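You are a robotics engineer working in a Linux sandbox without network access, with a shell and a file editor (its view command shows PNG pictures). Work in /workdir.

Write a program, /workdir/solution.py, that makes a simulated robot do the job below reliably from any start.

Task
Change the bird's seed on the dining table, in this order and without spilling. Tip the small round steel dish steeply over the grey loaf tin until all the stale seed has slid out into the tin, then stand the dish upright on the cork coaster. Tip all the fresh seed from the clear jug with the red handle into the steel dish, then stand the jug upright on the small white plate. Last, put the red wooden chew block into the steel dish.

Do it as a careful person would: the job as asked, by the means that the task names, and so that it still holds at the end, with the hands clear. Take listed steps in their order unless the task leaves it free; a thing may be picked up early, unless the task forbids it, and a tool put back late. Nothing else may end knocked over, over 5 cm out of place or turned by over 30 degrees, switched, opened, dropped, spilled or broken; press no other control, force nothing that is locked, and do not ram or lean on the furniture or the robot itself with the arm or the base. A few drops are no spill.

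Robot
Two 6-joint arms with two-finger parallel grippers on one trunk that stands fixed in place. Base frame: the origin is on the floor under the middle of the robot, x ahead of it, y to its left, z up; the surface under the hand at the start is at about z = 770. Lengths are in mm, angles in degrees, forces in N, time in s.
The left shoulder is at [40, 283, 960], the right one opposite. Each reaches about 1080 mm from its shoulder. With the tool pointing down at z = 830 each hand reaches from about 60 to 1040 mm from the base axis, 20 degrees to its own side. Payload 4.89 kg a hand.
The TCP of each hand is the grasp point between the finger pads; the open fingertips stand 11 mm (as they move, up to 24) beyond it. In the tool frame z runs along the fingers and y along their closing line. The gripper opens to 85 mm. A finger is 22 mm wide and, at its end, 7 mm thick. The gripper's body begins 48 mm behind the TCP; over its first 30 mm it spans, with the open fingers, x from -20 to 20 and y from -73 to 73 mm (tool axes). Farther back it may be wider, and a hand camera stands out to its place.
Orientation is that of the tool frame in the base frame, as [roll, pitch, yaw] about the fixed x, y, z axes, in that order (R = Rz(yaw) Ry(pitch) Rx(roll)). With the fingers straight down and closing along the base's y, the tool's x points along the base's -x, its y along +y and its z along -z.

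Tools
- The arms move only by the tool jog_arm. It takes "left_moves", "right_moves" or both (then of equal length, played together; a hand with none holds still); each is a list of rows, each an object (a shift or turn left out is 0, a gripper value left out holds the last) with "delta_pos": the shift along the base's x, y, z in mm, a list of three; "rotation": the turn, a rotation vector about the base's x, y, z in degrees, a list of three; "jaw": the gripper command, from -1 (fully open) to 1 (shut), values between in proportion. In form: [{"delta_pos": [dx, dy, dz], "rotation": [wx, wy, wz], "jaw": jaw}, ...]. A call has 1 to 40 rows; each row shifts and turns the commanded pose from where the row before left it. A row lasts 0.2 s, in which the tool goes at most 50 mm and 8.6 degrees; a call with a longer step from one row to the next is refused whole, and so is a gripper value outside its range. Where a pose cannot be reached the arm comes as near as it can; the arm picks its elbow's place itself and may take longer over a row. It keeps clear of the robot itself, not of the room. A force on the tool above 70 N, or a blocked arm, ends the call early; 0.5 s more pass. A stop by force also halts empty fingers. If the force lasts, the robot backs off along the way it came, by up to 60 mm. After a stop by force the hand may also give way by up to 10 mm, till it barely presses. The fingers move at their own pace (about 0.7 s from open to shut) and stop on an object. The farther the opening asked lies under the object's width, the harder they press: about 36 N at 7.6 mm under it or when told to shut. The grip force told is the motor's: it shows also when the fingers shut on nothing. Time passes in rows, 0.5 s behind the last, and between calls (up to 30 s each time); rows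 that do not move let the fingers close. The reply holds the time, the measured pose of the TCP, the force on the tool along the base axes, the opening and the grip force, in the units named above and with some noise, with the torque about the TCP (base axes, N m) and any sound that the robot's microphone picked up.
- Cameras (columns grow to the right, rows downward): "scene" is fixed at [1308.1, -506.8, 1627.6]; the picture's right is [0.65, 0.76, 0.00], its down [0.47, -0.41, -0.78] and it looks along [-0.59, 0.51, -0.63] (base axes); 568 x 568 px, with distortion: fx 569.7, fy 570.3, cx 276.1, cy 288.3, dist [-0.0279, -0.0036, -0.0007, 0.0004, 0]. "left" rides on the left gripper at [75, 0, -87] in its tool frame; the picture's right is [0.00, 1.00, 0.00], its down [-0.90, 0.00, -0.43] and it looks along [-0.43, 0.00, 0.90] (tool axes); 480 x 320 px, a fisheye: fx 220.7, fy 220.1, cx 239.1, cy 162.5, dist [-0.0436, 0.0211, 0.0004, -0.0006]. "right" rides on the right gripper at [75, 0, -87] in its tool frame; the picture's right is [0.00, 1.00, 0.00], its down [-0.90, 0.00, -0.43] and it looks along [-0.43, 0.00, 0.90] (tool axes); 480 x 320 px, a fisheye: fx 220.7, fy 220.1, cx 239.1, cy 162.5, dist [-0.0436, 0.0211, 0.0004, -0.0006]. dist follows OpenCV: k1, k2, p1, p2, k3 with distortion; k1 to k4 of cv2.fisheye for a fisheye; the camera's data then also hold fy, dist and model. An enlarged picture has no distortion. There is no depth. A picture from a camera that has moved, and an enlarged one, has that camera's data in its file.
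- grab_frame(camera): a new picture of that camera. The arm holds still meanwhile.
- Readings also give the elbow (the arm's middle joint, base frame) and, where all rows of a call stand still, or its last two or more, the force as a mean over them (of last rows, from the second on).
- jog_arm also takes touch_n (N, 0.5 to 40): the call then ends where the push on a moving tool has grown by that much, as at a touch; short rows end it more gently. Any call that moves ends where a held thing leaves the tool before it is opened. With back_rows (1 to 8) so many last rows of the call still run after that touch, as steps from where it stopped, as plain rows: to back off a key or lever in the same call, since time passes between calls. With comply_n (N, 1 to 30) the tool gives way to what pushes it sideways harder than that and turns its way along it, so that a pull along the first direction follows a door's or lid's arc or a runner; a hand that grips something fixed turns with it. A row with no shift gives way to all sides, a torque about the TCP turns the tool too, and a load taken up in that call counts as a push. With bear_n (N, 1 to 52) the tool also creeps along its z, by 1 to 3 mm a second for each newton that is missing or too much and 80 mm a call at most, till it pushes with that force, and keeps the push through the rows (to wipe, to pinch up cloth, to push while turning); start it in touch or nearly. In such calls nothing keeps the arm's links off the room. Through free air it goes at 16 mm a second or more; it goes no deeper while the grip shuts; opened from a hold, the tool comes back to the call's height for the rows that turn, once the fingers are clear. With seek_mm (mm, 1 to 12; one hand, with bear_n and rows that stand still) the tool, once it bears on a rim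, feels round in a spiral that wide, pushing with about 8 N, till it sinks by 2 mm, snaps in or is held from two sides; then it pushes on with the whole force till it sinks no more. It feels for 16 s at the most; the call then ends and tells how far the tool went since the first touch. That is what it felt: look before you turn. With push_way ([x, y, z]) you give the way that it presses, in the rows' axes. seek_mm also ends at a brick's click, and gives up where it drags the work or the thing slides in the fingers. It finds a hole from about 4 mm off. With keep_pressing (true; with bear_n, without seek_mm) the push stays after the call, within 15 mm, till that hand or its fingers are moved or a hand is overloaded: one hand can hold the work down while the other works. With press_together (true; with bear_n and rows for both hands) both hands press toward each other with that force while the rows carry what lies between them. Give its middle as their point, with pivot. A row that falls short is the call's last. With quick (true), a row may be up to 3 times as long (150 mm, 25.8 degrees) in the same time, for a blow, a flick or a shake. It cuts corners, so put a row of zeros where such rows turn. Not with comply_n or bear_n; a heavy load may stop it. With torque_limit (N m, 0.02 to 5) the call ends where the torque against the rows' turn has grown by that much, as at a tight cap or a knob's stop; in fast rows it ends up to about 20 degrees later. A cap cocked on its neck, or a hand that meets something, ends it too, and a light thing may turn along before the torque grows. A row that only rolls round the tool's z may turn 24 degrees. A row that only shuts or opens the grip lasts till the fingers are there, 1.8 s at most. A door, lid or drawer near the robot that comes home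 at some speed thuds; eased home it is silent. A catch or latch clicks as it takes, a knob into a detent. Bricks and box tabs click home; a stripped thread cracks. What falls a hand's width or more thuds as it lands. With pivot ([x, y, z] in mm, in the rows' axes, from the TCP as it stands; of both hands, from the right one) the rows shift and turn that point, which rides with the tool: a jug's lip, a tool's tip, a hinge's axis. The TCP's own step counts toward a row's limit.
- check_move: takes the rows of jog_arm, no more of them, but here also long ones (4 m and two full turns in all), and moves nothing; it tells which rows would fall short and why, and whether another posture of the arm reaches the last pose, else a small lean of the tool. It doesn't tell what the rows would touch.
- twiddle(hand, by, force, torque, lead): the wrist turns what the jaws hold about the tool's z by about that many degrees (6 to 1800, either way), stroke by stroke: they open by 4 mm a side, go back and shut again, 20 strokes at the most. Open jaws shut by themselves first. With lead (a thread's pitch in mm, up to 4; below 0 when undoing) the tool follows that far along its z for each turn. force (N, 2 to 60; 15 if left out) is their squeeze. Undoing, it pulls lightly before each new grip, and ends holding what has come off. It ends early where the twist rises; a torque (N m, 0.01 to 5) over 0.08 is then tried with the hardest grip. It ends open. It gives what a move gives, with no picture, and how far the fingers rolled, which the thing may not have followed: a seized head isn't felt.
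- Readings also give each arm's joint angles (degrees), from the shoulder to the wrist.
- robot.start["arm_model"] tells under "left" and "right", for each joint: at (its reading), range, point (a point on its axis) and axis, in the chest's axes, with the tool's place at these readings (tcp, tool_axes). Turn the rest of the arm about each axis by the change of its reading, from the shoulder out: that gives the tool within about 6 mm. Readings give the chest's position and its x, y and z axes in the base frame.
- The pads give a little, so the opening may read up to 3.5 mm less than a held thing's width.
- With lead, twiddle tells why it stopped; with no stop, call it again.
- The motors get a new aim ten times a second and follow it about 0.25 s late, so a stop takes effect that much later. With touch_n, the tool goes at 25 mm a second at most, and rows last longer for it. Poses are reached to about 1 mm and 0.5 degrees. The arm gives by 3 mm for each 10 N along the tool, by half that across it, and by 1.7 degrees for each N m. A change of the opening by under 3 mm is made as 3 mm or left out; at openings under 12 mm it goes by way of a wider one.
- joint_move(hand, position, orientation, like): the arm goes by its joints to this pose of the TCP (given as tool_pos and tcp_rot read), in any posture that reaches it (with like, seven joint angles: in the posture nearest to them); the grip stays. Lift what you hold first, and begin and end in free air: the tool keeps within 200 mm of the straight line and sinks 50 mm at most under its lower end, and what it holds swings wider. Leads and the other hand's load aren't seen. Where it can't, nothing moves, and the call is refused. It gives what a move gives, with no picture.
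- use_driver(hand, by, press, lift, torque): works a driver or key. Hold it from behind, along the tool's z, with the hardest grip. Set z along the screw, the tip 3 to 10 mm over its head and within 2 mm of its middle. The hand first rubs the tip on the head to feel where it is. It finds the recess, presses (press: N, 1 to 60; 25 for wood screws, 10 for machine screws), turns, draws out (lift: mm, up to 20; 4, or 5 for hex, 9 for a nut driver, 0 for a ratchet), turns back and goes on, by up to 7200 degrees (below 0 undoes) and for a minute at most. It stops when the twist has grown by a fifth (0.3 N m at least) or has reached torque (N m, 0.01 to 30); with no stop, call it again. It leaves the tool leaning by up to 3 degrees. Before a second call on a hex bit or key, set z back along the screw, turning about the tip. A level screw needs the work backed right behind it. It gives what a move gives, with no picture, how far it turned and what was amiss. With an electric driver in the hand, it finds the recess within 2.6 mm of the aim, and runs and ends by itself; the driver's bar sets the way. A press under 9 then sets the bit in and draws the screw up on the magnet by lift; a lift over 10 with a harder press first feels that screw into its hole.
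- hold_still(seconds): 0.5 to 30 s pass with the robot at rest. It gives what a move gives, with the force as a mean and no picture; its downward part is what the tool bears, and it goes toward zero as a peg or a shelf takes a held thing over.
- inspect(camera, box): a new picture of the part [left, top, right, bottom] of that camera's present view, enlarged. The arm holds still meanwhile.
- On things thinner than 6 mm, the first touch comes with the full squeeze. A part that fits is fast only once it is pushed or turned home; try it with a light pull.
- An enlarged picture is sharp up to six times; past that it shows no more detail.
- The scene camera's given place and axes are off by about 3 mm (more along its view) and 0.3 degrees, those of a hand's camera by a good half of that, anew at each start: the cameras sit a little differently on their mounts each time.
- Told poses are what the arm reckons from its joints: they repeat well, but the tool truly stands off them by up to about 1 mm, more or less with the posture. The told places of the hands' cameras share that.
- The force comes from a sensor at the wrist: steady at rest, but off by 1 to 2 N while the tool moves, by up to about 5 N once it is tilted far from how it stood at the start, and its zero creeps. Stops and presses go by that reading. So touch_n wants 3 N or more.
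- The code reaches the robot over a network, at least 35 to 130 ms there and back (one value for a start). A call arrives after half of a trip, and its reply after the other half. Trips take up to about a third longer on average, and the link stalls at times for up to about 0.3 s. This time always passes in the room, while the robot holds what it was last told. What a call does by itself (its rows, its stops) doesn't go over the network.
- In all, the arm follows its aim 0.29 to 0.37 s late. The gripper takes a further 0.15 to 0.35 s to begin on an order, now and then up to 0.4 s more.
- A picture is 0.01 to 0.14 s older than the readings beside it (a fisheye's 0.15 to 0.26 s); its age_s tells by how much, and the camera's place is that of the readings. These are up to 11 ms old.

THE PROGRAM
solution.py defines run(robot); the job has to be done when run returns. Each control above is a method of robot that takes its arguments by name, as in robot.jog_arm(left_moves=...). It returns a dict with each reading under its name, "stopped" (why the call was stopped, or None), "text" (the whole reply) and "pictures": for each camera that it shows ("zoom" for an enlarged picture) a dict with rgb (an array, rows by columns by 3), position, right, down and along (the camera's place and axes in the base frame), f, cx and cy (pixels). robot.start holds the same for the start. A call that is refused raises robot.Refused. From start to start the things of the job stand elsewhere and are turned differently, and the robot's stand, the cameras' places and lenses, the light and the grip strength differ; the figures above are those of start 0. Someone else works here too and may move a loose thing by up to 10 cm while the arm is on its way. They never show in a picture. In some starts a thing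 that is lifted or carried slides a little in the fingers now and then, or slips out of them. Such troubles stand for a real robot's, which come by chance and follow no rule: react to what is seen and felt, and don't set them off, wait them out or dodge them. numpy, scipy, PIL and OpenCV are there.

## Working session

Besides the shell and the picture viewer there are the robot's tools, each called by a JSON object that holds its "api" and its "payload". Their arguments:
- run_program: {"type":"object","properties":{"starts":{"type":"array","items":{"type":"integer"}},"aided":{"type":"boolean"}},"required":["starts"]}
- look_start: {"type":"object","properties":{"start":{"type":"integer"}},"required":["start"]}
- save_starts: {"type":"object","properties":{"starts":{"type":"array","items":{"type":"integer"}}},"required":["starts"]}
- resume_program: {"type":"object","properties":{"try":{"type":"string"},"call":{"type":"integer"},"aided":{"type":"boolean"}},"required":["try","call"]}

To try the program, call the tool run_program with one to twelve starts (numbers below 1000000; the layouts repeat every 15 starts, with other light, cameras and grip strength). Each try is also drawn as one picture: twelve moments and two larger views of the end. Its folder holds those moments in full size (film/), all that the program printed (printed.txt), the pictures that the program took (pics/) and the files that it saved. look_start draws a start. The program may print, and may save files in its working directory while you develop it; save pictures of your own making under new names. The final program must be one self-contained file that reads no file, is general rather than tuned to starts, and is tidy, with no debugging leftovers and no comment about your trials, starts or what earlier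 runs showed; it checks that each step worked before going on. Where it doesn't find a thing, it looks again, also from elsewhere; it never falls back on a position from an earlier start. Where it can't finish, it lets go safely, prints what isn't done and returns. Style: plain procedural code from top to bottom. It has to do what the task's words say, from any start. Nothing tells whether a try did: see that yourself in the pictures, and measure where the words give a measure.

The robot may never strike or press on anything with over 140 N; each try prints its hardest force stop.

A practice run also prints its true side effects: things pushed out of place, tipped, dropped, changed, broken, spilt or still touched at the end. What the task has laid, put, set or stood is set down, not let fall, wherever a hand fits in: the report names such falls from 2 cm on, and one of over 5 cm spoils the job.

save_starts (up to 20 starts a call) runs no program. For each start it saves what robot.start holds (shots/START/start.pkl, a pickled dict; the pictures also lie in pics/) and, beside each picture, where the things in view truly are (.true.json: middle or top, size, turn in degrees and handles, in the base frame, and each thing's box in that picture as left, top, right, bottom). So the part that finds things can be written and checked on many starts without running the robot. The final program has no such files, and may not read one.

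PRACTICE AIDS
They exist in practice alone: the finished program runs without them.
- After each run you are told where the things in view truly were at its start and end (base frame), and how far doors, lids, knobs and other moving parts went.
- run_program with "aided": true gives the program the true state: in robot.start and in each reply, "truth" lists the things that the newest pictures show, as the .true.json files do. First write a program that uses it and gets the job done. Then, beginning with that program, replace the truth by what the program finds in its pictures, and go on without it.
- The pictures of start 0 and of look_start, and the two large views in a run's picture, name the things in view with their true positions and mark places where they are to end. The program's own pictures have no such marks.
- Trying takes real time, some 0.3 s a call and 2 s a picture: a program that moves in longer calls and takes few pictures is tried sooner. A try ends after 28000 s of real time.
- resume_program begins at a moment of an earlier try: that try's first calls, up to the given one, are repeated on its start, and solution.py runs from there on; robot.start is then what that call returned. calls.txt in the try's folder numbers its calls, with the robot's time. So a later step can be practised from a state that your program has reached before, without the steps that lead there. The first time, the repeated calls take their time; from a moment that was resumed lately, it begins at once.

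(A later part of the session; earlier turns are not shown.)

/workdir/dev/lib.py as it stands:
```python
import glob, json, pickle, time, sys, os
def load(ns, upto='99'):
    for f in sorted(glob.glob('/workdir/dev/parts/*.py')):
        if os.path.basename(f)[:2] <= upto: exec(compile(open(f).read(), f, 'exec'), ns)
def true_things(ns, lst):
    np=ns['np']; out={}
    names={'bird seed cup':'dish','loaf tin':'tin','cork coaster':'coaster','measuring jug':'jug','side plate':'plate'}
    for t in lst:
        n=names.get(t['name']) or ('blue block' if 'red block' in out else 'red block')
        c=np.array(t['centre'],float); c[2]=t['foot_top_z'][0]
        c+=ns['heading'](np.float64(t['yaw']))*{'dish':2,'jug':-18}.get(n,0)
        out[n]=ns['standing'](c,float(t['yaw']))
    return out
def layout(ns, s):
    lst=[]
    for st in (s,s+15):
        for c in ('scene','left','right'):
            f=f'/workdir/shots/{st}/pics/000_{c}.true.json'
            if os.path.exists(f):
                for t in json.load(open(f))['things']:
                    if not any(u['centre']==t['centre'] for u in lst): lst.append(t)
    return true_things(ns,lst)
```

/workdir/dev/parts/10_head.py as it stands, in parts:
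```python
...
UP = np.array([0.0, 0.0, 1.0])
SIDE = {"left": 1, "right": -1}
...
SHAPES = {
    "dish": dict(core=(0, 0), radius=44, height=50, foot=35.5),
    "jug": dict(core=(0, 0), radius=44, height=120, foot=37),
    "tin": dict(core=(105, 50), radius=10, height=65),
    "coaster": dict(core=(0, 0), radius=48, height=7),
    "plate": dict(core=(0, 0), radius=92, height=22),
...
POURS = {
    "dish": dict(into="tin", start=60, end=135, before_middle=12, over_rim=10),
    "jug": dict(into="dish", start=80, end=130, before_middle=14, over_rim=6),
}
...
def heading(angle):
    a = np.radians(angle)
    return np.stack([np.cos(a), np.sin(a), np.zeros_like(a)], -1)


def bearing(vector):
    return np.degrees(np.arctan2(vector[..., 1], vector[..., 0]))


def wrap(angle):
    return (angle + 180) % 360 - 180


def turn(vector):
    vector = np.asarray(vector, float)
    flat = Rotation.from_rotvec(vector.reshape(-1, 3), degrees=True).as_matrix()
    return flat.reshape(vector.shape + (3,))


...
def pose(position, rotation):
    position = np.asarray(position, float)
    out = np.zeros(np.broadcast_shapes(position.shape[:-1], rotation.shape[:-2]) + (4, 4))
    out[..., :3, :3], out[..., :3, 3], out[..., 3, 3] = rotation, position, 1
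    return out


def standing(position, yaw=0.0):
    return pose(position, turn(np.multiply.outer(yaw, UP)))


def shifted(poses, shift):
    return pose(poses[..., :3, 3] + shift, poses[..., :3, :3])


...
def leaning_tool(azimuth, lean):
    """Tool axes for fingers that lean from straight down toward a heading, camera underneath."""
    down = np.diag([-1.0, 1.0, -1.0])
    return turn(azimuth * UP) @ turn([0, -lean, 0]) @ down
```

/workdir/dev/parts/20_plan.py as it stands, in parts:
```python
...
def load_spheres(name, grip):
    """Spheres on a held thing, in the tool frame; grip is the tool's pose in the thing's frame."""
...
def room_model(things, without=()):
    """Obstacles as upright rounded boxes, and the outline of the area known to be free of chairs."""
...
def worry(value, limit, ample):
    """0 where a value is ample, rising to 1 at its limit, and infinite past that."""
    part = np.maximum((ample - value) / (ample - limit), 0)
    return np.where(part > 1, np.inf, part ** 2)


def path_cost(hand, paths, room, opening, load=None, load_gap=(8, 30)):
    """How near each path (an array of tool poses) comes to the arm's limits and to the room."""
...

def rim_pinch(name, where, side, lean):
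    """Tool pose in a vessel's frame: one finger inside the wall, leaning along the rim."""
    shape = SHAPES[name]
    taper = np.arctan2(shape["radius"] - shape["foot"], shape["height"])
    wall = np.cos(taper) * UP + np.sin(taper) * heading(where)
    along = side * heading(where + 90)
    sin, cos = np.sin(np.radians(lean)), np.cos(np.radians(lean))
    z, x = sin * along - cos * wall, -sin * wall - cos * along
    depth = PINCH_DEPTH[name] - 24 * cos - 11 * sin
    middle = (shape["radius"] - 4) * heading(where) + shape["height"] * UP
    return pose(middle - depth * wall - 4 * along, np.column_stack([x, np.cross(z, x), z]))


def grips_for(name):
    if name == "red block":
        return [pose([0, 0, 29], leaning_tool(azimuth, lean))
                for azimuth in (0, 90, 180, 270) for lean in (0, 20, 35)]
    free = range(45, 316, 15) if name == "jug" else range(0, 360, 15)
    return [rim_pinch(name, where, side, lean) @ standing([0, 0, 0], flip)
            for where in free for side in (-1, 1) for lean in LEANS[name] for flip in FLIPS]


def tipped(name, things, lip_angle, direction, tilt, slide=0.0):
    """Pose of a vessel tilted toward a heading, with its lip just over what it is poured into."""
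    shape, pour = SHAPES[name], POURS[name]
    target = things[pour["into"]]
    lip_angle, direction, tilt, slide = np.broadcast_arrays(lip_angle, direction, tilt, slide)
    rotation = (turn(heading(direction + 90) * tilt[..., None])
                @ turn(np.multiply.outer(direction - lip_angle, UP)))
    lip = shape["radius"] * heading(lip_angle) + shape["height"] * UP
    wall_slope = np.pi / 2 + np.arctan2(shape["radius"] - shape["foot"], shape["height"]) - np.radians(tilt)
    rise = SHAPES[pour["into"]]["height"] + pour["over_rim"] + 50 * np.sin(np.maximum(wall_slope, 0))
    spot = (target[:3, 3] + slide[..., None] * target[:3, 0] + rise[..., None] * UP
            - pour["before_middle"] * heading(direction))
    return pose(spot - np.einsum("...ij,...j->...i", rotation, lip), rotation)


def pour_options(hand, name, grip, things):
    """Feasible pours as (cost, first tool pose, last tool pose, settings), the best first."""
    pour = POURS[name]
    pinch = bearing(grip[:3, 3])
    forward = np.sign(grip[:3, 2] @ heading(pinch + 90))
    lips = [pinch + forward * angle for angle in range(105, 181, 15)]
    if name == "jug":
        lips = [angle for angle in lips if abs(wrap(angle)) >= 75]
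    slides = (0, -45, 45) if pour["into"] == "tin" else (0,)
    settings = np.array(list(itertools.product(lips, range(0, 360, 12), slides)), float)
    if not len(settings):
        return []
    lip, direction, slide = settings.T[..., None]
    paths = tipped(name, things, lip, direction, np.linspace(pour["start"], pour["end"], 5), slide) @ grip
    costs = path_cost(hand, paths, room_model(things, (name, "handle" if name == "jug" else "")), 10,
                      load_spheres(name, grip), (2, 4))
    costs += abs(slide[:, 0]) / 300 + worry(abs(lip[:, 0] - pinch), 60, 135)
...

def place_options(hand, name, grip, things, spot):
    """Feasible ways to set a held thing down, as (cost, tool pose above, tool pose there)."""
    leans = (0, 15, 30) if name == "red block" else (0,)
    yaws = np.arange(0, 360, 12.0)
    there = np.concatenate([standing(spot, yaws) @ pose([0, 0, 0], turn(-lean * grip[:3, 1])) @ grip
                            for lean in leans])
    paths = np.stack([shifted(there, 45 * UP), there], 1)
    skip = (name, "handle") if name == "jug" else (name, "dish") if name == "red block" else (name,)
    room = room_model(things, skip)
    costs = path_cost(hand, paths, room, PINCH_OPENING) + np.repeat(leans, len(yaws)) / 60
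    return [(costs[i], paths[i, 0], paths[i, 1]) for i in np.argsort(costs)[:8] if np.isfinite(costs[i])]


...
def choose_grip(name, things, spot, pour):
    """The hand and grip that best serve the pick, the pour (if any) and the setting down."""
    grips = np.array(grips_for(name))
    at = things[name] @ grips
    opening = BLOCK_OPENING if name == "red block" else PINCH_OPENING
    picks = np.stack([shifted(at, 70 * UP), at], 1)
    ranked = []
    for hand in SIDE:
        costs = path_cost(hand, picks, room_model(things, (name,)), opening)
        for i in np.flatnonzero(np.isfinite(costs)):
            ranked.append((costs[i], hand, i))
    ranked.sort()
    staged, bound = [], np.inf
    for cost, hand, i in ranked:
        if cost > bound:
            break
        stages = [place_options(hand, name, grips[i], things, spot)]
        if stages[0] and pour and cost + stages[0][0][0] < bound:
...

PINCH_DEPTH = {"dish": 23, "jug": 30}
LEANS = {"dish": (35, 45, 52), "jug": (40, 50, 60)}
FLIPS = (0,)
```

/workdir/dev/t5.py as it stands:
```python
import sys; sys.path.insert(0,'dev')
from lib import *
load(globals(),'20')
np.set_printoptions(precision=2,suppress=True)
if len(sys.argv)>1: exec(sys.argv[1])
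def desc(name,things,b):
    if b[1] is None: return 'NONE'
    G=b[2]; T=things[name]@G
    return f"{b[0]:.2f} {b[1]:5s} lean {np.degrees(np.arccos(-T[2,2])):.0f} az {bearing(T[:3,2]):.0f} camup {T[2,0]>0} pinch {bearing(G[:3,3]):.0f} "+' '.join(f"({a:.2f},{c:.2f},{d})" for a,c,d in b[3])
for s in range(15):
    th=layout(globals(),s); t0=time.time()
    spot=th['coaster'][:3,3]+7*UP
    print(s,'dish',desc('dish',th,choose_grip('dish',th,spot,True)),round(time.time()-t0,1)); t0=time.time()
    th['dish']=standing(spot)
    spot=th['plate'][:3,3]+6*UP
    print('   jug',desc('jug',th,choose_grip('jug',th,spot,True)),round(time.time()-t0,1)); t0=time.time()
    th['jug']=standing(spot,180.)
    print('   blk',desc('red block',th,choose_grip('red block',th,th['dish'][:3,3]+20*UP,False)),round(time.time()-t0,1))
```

View /workdir/pics/m.png

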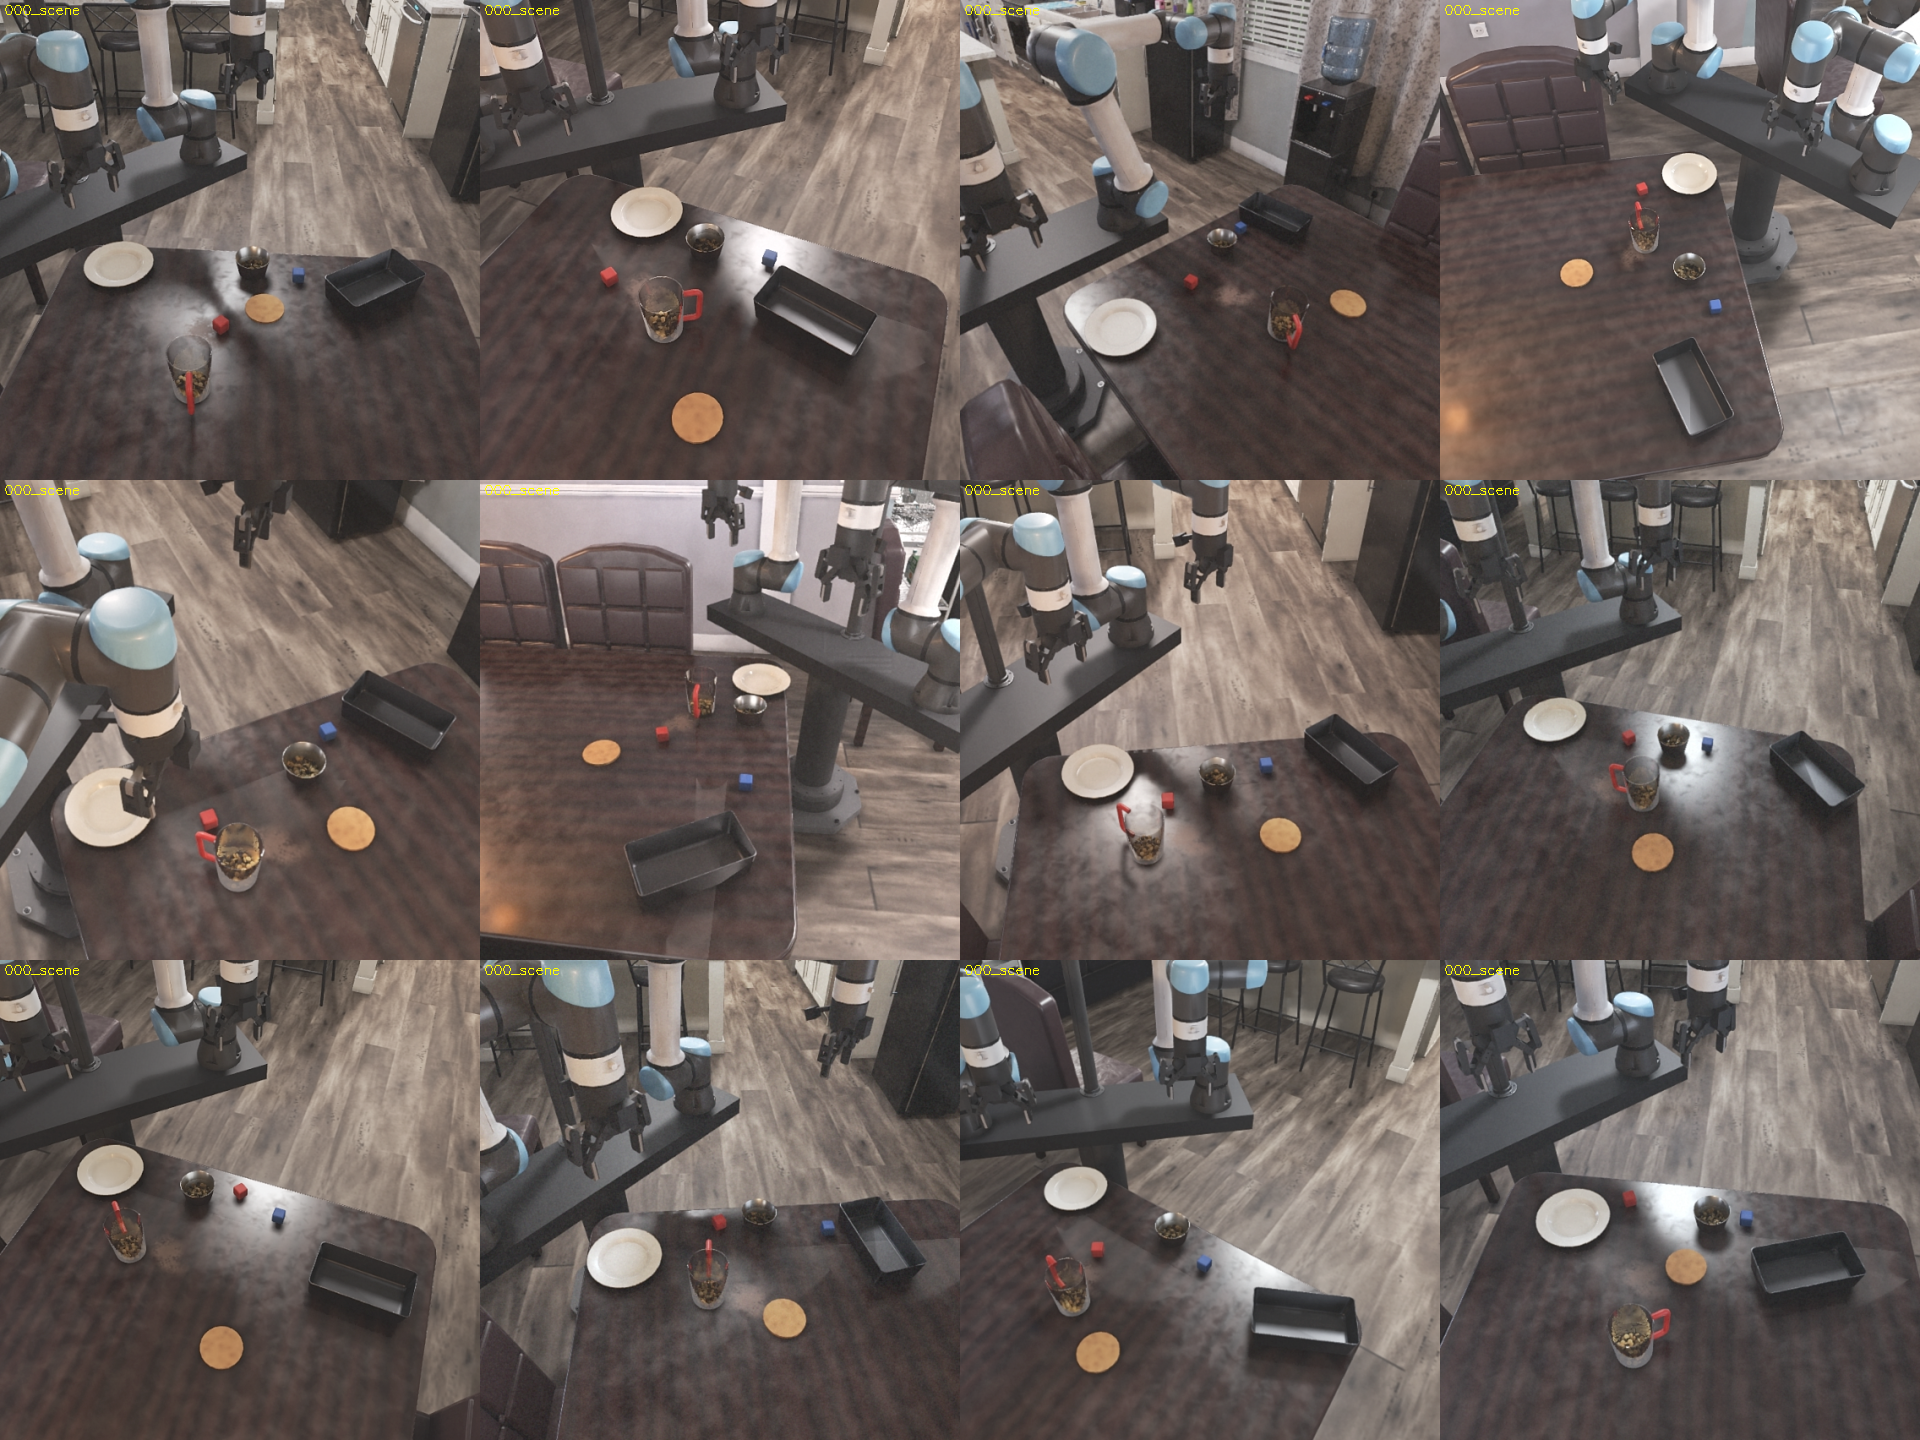

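```bash
cd /workdir && cp -r dev/parts dev/parts_v0 && python3 - <<'E'
import re
p=open('dev/parts/20_plan.py').read()
old=p[p.index('def grips_for(name):'):p.index('def place_options')]
new='''def grips_for(name):
    """Tool poses in a thing's frame, each with the doubt that it carries."""
    if name == "red block":
        return [(pose([0, 0, 29], leaning_tool(azimuth, lean)), 0)
                for azimuth in (0, 90, 180, 270) for lean in (0, 20, 35)]
    if name == "dish":
        return [(rim_pinch(name, where, side, lean, 23), 0)
                for where in range(0, 360, 15) for side in (-1, 1) for lean in (35, 45, 52)]
    grips = [(pose([76, 0, 100], leaning_tool(180, lean)), (60 - lean) / 100) for lean in (0, 15, 30, 45, 60)]
    return grips + [(rim_pinch(name, where, side, lean, depth), RIM_DOUBT) for where in range(45, 316, 15)
                    for side in (-1, 1) for lean, depth in ((35, 29), (45, 25))]


def tipped(name, things, tilt, lip_angle, direction, slide, lift):
    """Pose of a vessel tilted toward a heading, with its lip just over what it is poured into.

    slide moves the lip along the target; lift raises it toward the end, to make room for the arm.
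    """
    shape, pour = SHAPES[name], POURS[name]
    target = things[pour["into"]]
    tilt, lip_angle, direction, slide, lift = np.broadcast_arrays(tilt, lip_angle, direction, slide, lift)
    rotation = (turn(heading(direction + 90) * tilt[..., None])
                @ turn(np.multiply.outer(direction - lip_angle, UP)))
    lip = shape["radius"] * heading(lip_angle) + shape["height"] * UP
    rise = (SHAPES[pour["into"]]["height"] + pour["over_rim"]
            + 50 * np.maximum(np.cos(np.radians(tilt - 5)), 0)
            + lift * np.clip((tilt - 100) / (pour["end"] - 100), 0, 1))
    spot = (target[:3, 3] + slide[..., None] * target[:3, 0] + rise[..., None] * UP
            - pour["before_middle"] * heading(direction))
    return pose(spot - np.einsum("...ij,...j->...i", rotation, lip), rotation)


def pour_options(hand, name, grip, things):
    """Feasible pours as (cost, first tool pose, last tool pose, settings), the best first."""
    pour = POURS[name]
    held_at = bearing(grip[:3, 3])
    lips = [held_at + angle for angle in range(90, 271, 15)]
    lips = [lip for lip in lips if grip[:3, 2] @ heading(lip) > -0.05
            and (name == "dish" or abs(wrap(lip)) >= 75)]
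    slides, lifts = ((0, -45, 45), (0, 30, 60)) if pour["into"] == "tin" else ((0,), (0,))
    settings = np.array(list(itertools.product(lips, range(0, 360, 12), slides, lifts)), float)
    lip, _, slide, lift = settings.T
    tilts = np.linspace(pour["start"], pour["end"], 5)
    paths = tipped(name, things, tilts, *settings.T[..., None]) @ grip
    costs = path_cost(hand, paths, room_model(things, (name, "handle" if name == "jug" else "")), 10,
                      load_spheres(name, grip), (2, 4))
    costs += abs(slide) / 300 + lift / 100 + worry(abs(wrap(lip - held_at)), 60, 120)
    return [(costs[i], paths[i, 0], paths[i, -1], settings[i])
            for i in np.argsort(costs)[:8] if np.isfinite(costs[i])]


'''
p=p.replace(old,new)
p=p.replace('def rim_pinch(name, where, side, lean):','def rim_pinch(name, where, side, lean, depth):').replace('depth = PINCH_DEPTH[name] - 24 * cos - 11 * sin','depth -= 24 * cos + 11 * sin')
p=p.replace('''    grips = np.array(grips_for(name))
''','''    grips, doubts = map(np.array, zip(*grips_for(name)))
''').replace('''        costs = path_cost(hand, picks, room_model(things, (name,)), opening)
''','''        costs = path_cost(hand, picks, room_model(things, (name, "handle" if name == "jug" else "")), opening) + doubts
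''')
p=p[:p.index('\n\nPINCH_DEPTH = ')]+'\nRIM_DOUBT=3\n'
open('dev/parts/20_plan.py','w').write(p)
E
sed -i 's/start=60, end=135/start=60, end=130/; s/start=80, end=130/start=80, end=127/' dev/parts/10_head.py
time python3 dev/t5.py
```

```text
0 dish 1.29 left  lean 53 az -51 camup False pinch 111 (0.89,0.56,(array([350.7, 216. , -45. ,  30. ]),)) (0.30,0.00,()) 12.5Traceback (most recent call last):
  File "/workdir/dev/t5.py", line 16, in <module>
    print('   jug',desc('jug',th,choose_grip('jug',th,spot,True)),round(time.time()-t0,1)); t0=time.time()
                                 ~~~~~~~~~~~^^^^^^^^^^^^^^^^^^^^
  File "/workdir/dev/parts/20_plan.py", line 252, in choose_grip
    stages.insert(0, pour_options(hand, name, grips[i], things))
                     ~~~~~~~~~~~~^^^^^^^^^^^^^^^^^^^^^^^^^^^^^^
  File "/workdir/dev/parts/20_plan.py", line 199, in pour_options
    lip, _, slide, lift = settings.T
    ^^^^^^^^^^^^^^^^^^^
ValueError: not enough values to unpack (expected 4, got 0)

real	0m13.092s
user	0m12.645s
sys	0m0.491s
```

```bash
cd /workdir && python3 - <<'E'
p=open('dev/parts/20_plan.py').read()
p=p.replace('''    slides, lifts = ((0, -45''','''    if not lips:
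        return []
    slides, lifts = ((0, -45''')
open('dev/parts/20_plan.py','w').write(p)
E
time python3 dev/t5.py | sed 's/array//g; s/  */ /g'
```

```text
0 dish 1.29 left lean 53 az -51 camup False pinch 111 (0.89,0.56,(([350.7, 216. , -45. , 30. ]),)) (0.30,0.00,()) 12.1
 jug 6.54 left lean 45 az 35 camup False pinch 171 (2.20,1.26,(([440.71, 72. , 0. , 0. ]),)) (0.26,0.00,()) 1.0
 blk 1.14 left lean 0 az 0 camup False pinch 0 (0.17,0.00,()) 0.4
1 dish 4.53 left lean 53 az 90 camup False pinch -156 (1.02,0.73,(([ -5.7, 144. , 0. , 60. ]),)) (3.40,1.85,()) 6.4
 jug NONE 0.4
 blk 1.84 right lean 35 az 18 camup False pinch 0 (0.76,0.42,()) 0.1
2 dish 1.20 left lean 46 az 143 camup False pinch 36 (0.98,0.61,(([245.67, 36. , 45. , 0. ]),)) (0.19,0.01,()) 11.6
 jug 4.15 left lean 45 az 69 camup False pinch -159 (0.94,0.73,(([ 95.71, 120. , 0. , 0. ]),)) (0.21,0.00,()) 2.1
 blk 1.28 left lean 35 az 103 camup False pinch 0 (0.22,0.00,()) 0.5
3 dish 2.05 left lean 53 az -23 camup False pinch 81 (1.29,0.88,(([290.7, 240. , 45. , 60. ]),)) (0.68,0.31,()) 6.6
 jug 1.78 right lean 60 az 54 camup False pinch 0 (0.73,0.32,(([225., 120., 0., 0.]),)) (0.84,0.42,()) 0.9
 blk 1.45 right lean 35 az -119 camup False pinch 0 (0.33,0.00,()) 0.8
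4 dish 1.14 left lean 53 az -130 camup False pinch -114 (0.79,0.53,(([125.7, 216. , 0. , 30. ]),)) (0.27,0.01,()) 11.1
 jug 0.84 left lean 60 az 0 camup False pinch 0 (0.30,0.00,(([210., 108., 0., 0.]),)) (0.52,0.01,()) 0.6
 blk 1.10 left lean 0 az 0 camup False pinch 0 (0.15,0.00,()) 0.6
5 dish 1.52 left lean 53 az -112 camup False pinch -24 (1.00,0.67,(([215.7, 228. , -45. , 30. ]),)) (0.42,0.00,()) 7.2
 jug 0.77 left lean 60 az -139 camup False pinch 0 (0.42,0.06,(([135., 216., 0., 0.]),)) (0.23,0.01,()) 0.2
 blk 1.22 left lean 35 az -26 camup False pinch 0 (0.16,0.00,()) 0.2
6 dish 1.19 left lean 53 az -121 camup False pinch 6 (0.82,0.56,(([245.7, 216. , 0. , 30. ]),)) (0.29,0.01,()) 10.6
 jug 0.75 left lean 60 az 0 camup False pinch 0 (0.29,0.00,(([210., 108., 0., 0.]),)) (0.45,0.13,()) 0.5
 blk 1.22 left lean 35 az -48 camup False pinch 0 (0.16,0.00,()) 0.8
7 dish 1.92 left lean 53 az -121 camup False pinch -39 (1.17,0.85,(([185.7, 240. , -45. , 30. ]),)) (0.66,0.18,()) 5.5
 jug 1.33 right lean 60 az 43 camup False pinch 0 (0.84,0.25,(([135., 240., 0., 0.]),)) (0.28,0.09,()) 0.4
 blk 1.49 left lean 35 az 4 camup False pinch 0 (0.43,0.25,()) 0.7
8 dish 1.58 left lean 53 az -56 camup False pinch -54 (1.10,0.78,(([170.7, 240. , 45. , 30. ]),)) (0.36,0.00,()) 9.7
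 jug 0.73 left lean 60 az 0 camup False pinch 0 (0.29,0.05,(([225., 96., 0., 0.]),)) (0.44,0.02,()) 0.4
 blk 1.49 left lean 35 az 11 camup False pinch 0 (0.43,0.25,()) 0.5
9 dish 1.14 left lean 53 az -148 camup False pinch -159 (0.78,0.49,(([ 80.7, 216. , 0. , 30. ]),)) (0.26,0.02,()) 11.4
 jug 0.59 left lean 60 az -49 camup False pinch 0 (0.34,0.04,(([225., 84., 0., 0.]),)) (0.25,0.00,()) 0.3
 blk 1.22 left lean 35 az -22 camup False pinch 0 (0.15,0.00,()) 0.9
10 dish 1.66 left lean 53 az -109 camup False pinch -114 (1.27,0.96,(([110.7, 240. , 45. , 60. ]),)) (0.31,0.00,()) 9.2
 jug 1.57 right lean 60 az 32 camup False pinch 0 (0.92,0.23,(([135., 240., 0., 0.]),)) (0.31,0.09,()) 0.3
 blk 1.37 left lean 35 az -99 camup False pinch 0 (0.30,0.00,()) 0.4
11 dish 1.65 left lean 53 az 32 camup False pinch 39 (1.29,0.94,(([189.3, 132. , -45. , 60. ]),)) (0.26,0.00,()) 10.4
 jug 4.01 left lean 60 az -101 camup False pinch 0 (2.20,0.06,(([225., 96., 0., 0.]),)) (0.23,0.06,()) 0.2
 blk 1.16 left lean 0 az 0 camup False pinch 0 (0.21,0.00,()) 0.6
12 dish 1.62 left lean 53 az 111 camup False pinch -141 (1.08,0.82,(([ 9.3, 156. , 45. , 60. ]),)) (0.46,0.00,()) 9.8
 jug 0.54 left lean 60 az 0 camup False pinch 0 (0.28,0.05,(([225., 84., 0., 0.]),)) (0.25,0.00,()) 0.5
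 blk 1.22 left lean 35 az -74 camup False pinch 0 (0.15,0.00,()) 1.0
13 dish 1.94 left lean 53 az 22 camup False pinch -126 (1.30,0.94,(([ 24.3, 132. , 45. , 60. ]),)) (0.56,0.05,()) 7.5
 jug 0.53 left lean 60 az 12 camup False pinch 0 (0.25,0.04,(([225., 84., 0., 0.]),)) (0.28,0.10,()) 0.5
 blk 1.22 left lean 35 az -44 camup False pinch 0 (0.16,0.00,()) 0.4
14 dish 1.81 left lean 53 az 98 camup False pinch -81 (1.29,0.99,(([ 69.3, 132. , -45. , 60. ]),)) (0.43,0.02,()) 9.8
 jug NONE 0.4
 blk 1.27 right lean 35 az -69 camup False pinch 0 (0.21,0.00,()) 0.3
real	2m36.283s
user	2m35.437s
sys	0m0.584s
```

```bash
cd /workdir && cat > dev/t7.py <<'E'
import sys; sys.path.insert(0,'dev')
from lib import *
load(globals(),'20')
np.set_printoptions(precision=2,suppress=True)
if len(sys.argv)>1: exec(sys.argv[1])
for s in (0,1,2,7,10,11,14):
    th=layout(globals(),s)
    th['dish']=standing(th['coaster'][:3,3]+7*UP)
    for hand in SIDE:
        for lean in (0,15,30,45,60,70,80):
            G=pose([76,0,100],leaning_tool(180,lean))
            at=th['jug']@G
            pk=path_cost(hand,np.array([[shifted(at,50*UP),at]]),room_model(th,('jug','handle')),36)[0]
            o=pour_options(hand,'jug',G,th)
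            pl=place_options(hand,'jug',G,th,th['plate'][:3,3]+6*UP)
            print(s,hand,lean,'pick %.2f'%pk,'pour',(round(o[0][0],2),o[0][3]) if o else None,'place',round(pl[0][0],2) if pl else None)
E
python3 dev/t7.py | sed 's/array//g; s/np.float64//g; s/  */ /g'; python3 -c "
import pickle; d=pickle.load(open('shots/0/start.pkl','rb')); print(d['arm_model']['left']['range'], d['arm_model']['right']['range'])"
```

```text
0 left 0 pick inf pour None place 0.0
0 left 15 pick inf pour None place 0.0
0 left 30 pick inf pour ((1.26), ([225., 60., 0., 0.])) place 0.0
0 left 45 pick inf pour ((0.53), ([210., 48., 0., 0.])) place 0.0
0 left 60 pick inf pour ((0.0), ([210., 108., 0., 0.])) place 0.01
0 left 70 pick inf pour ((0.0), ([225., 96., 0., 0.])) place 0.2
0 left 80 pick inf pour ((0.0), ([240., 72., 0., 0.])) place 0.88
0 right 0 pick 0.70 pour None place 0.0
0 right 15 pick 2.03 pour None place 0.0
0 right 30 pick inf pour None place 0.0
0 right 45 pick inf pour ((0.64), ([165., 252., 0., 0.])) place 0.0
0 right 60 pick inf pour ((0.0), ([150., 264., 0., 0.])) place 0.1
0 right 70 pick inf pour ((0.0), ([225., 144., 0., 0.])) place 0.49
0 right 80 pick inf pour ((0.0), ([225., 132., 0., 0.])) place 1.47
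1 left 0 pick 0.25 pour None place 0.0
1 left 15 pick 0.00 pour None place 0.0
1 left 30 pick 0.00 pour None place 0.0
1 left 45 pick 0.03 pour None place 0.0
1 left 60 pick inf pour ((1.4), ([135., 216., 0., 0.])) place 0.03
1 left 70 pick inf pour ((0.62), ([135., 228., 0., 0.])) place 0.21
1 left 80 pick inf pour ((0.01), ([120., 240., 0., 0.])) place 0.93
1 right 0 pick 0.90 pour None place 0.0
1 right 15 pick inf pour None place 0.0
1 right 30 pick inf pour None place 0.0
1 right 45 pick inf pour ((2.15), ([210., 144., 0., 0.])) place 0.0
1 right 60 pick inf pour ((0.55), ([225., 132., 0., 0.])) place 0.08
1 right 70 pick inf pour ((0.47), ([225., 120., 0., 0.])) place 0.48
1 right 80 pick inf pour ((0.19), ([240., 96., 0., 0.])) place 1.28
2 left 0 pick 0.33 pour None place 0.0
2 left 15 pick 0.47 pour ((4.24), ([210., 120., 0., 0.])) place 0.0
2 left 30 pick 0.96 pour ((1.67), ([195., 120., 0., 0.])) place 0.0
2 left 45 pick inf pour ((0.71), ([165., 252., 0., 0.])) place 0.0
2 left 60 pick inf pour ((0.02), ([150., 264., 0., 0.])) place 0.01
2 left 70 pick inf pour ((0.0), ([135., 276., 0., 0.])) place 0.24
2 left 80 pick inf pour ((0.0), ([225., 132., 0., 0.])) place 0.94
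2 right 0 pick inf pour None place 0.0
2 right 15 pick inf pour None place 0.0
2 right 30 pick inf pour None place 0.0
2 right 45 pick inf pour None place 0.0
2 right 60 pick inf pour None place 0.04
2 right 70 pick inf pour None place 0.45
2 right 80 pick inf pour None place None
7 left 0 pick 0.00 pour None place 0.0
7 left 15 pick 0.00 pour None place 0.0
7 left 30 pick 0.00 pour None place 0.0
7 left 45 pick 0.04 pour ((1.29), ([210., 96., 0., 0.])) place 0.0
7 left 60 pick 0.79 pour ((0.05), ([135., 228., 0., 0.])) place 0.02
7 left 70 pick inf pour ((0.0), ([225., 84., 0., 0.])) place 0.2
7 left 80 pick inf pour ((0.0), ([240., 72., 0., 0.])) place 0.88
7 right 0 pick 0.03 pour None place 0.0
7 right 15 pick 0.06 pour None place 0.0
7 right 30 pick 0.10 pour None place 0.0
7 right 45 pick 0.14 pour ((1.29), ([210., 144., 0., 0.])) place 0.0
7 right 60 pick 0.20 pour ((0.25), ([135., 240., 0., 0.])) place 0.09
7 right 70 pick 0.46 pour ((0.31), ([135., 252., 0., 0.])) place 0.48
7 right 80 pick inf pour ((0.02), ([120., 252., 0., 0.])) place 1.29
10 left 0 pick 0.37 pour None place 0.0
10 left 15 pick 0.00 pour None place 0.0
10 left 30 pick 0.00 pour None place 0.0
10 left 45 pick 0.02 pour ((2.42), ([195., 120., 0., 0.])) place 0.0
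10 left 60 pick 0.66 pour ((0.07), ([150., 216., 0., 0.])) place 0.02
10 left 70 pick inf pour ((0.0), ([225., 84., 0., 0.])) place 0.2
10 left 80 pick inf pour ((0.0), ([240., 84., 0., 0.])) place 0.88
10 right 0 pick 0.24 pour None place 0.0
10 right 15 pick 0.25 pour None place 0.0
10 right 30 pick 0.27 pour None place 0.0
10 right 45 pick 0.30 pour ((1.56), ([150., 228., 0., 0.])) place 0.0
10 right 60 pick 0.34 pour ((0.23), ([135., 240., 0., 0.])) place 0.09
10 right 70 pick 0.62 pour ((0.28), ([135., 252., 0., 0.])) place 0.48
10 right 80 pick inf pour ((0.05), ([120., 252., 0., 0.])) place 1.5
11 left 0 pick inf pour None place 0.0
11 left 15 pick inf pour None place 0.0
11 left 30 pick inf pour ((2.27), ([210., 60., 0., 0.])) place 0.0
11 left 45 pick 1.99 pour ((0.65), ([195., 120., 0., 0.])) place 0.0
11 left 60 pick 1.44 pour ((0.0), ([210., 108., 0., 0.])) place 0.0
11 left 70 pick 1.61 pour ((0.0), ([225., 108., 0., 0.])) place 0.09
11 left 80 pick inf pour ((0.0), ([240., 108., 0., 0.])) place 0.96
11 right 0 pick 1.51 pour None place 0.0
11 right 15 pick inf pour None place 0.0
11 right 30 pick inf pour None place 0.0
11 right 45 pick inf pour ((0.73), ([165., 252., 0., 0.])) place 0.0
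11 right 60 pick inf pour ((0.04), ([210., 156., 0., 0.])) place 0.03
11 right 70 pick inf pour ((0.0), ([225., 132., 0., 0.])) place 0.51
11 right 80 pick inf pour ((0.0), ([210., 132., 0., 0.])) place 1.39
14 left 0 pick inf pour None place 0.0
14 left 15 pick inf pour None place 0.0
14 left 30 pick inf pour None place 0.0
14 left 45 pick inf pour ((1.33), ([210., 96., 0., 0.])) place 0.0
14 left 60 pick inf pour ((0.06), ([135., 216., 0., 0.])) place 0.03
14 left 70 pick inf pour ((0.0), ([225., 84., 0., 0.])) place 0.19
14 left 80 pick inf pour ((0.0), ([225., 84., 0., 0.])) place 0.87
14 right 0 pick 0.70 pour None place 0.0
14 right 15 pick 2.28 pour None place 0.0
14 right 30 pick inf pour None place 0.0
14 right 45 pick inf pour ((0.88), ([195., 144., 0., 0.])) place 0.0
14 right 60 pick inf pour ((0.3), ([225., 120., 0., 0.])) place 0.1
14 right 70 pick inf pour ((0.08), ([135., 228., 0., 0.])) place 0.48
14 right 80 pick inf pour ((0.04), ([135., 240., 0., 0.])) place 1.4
[[-170.0, 170.0], [-95.0, 112.0], [0.0, 0.0], [2.0, 164.0], [-66.0, 273.0], [-170.0, 170.0], [-175.0, 175.0]] [[-170.0, 170.0], [-95.0, 112.0], [0.0, 0.0], [2.0, 164.0], [-66.0, 273.0], [-170.0, 170.0], [-175.0, 175.0]]
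```

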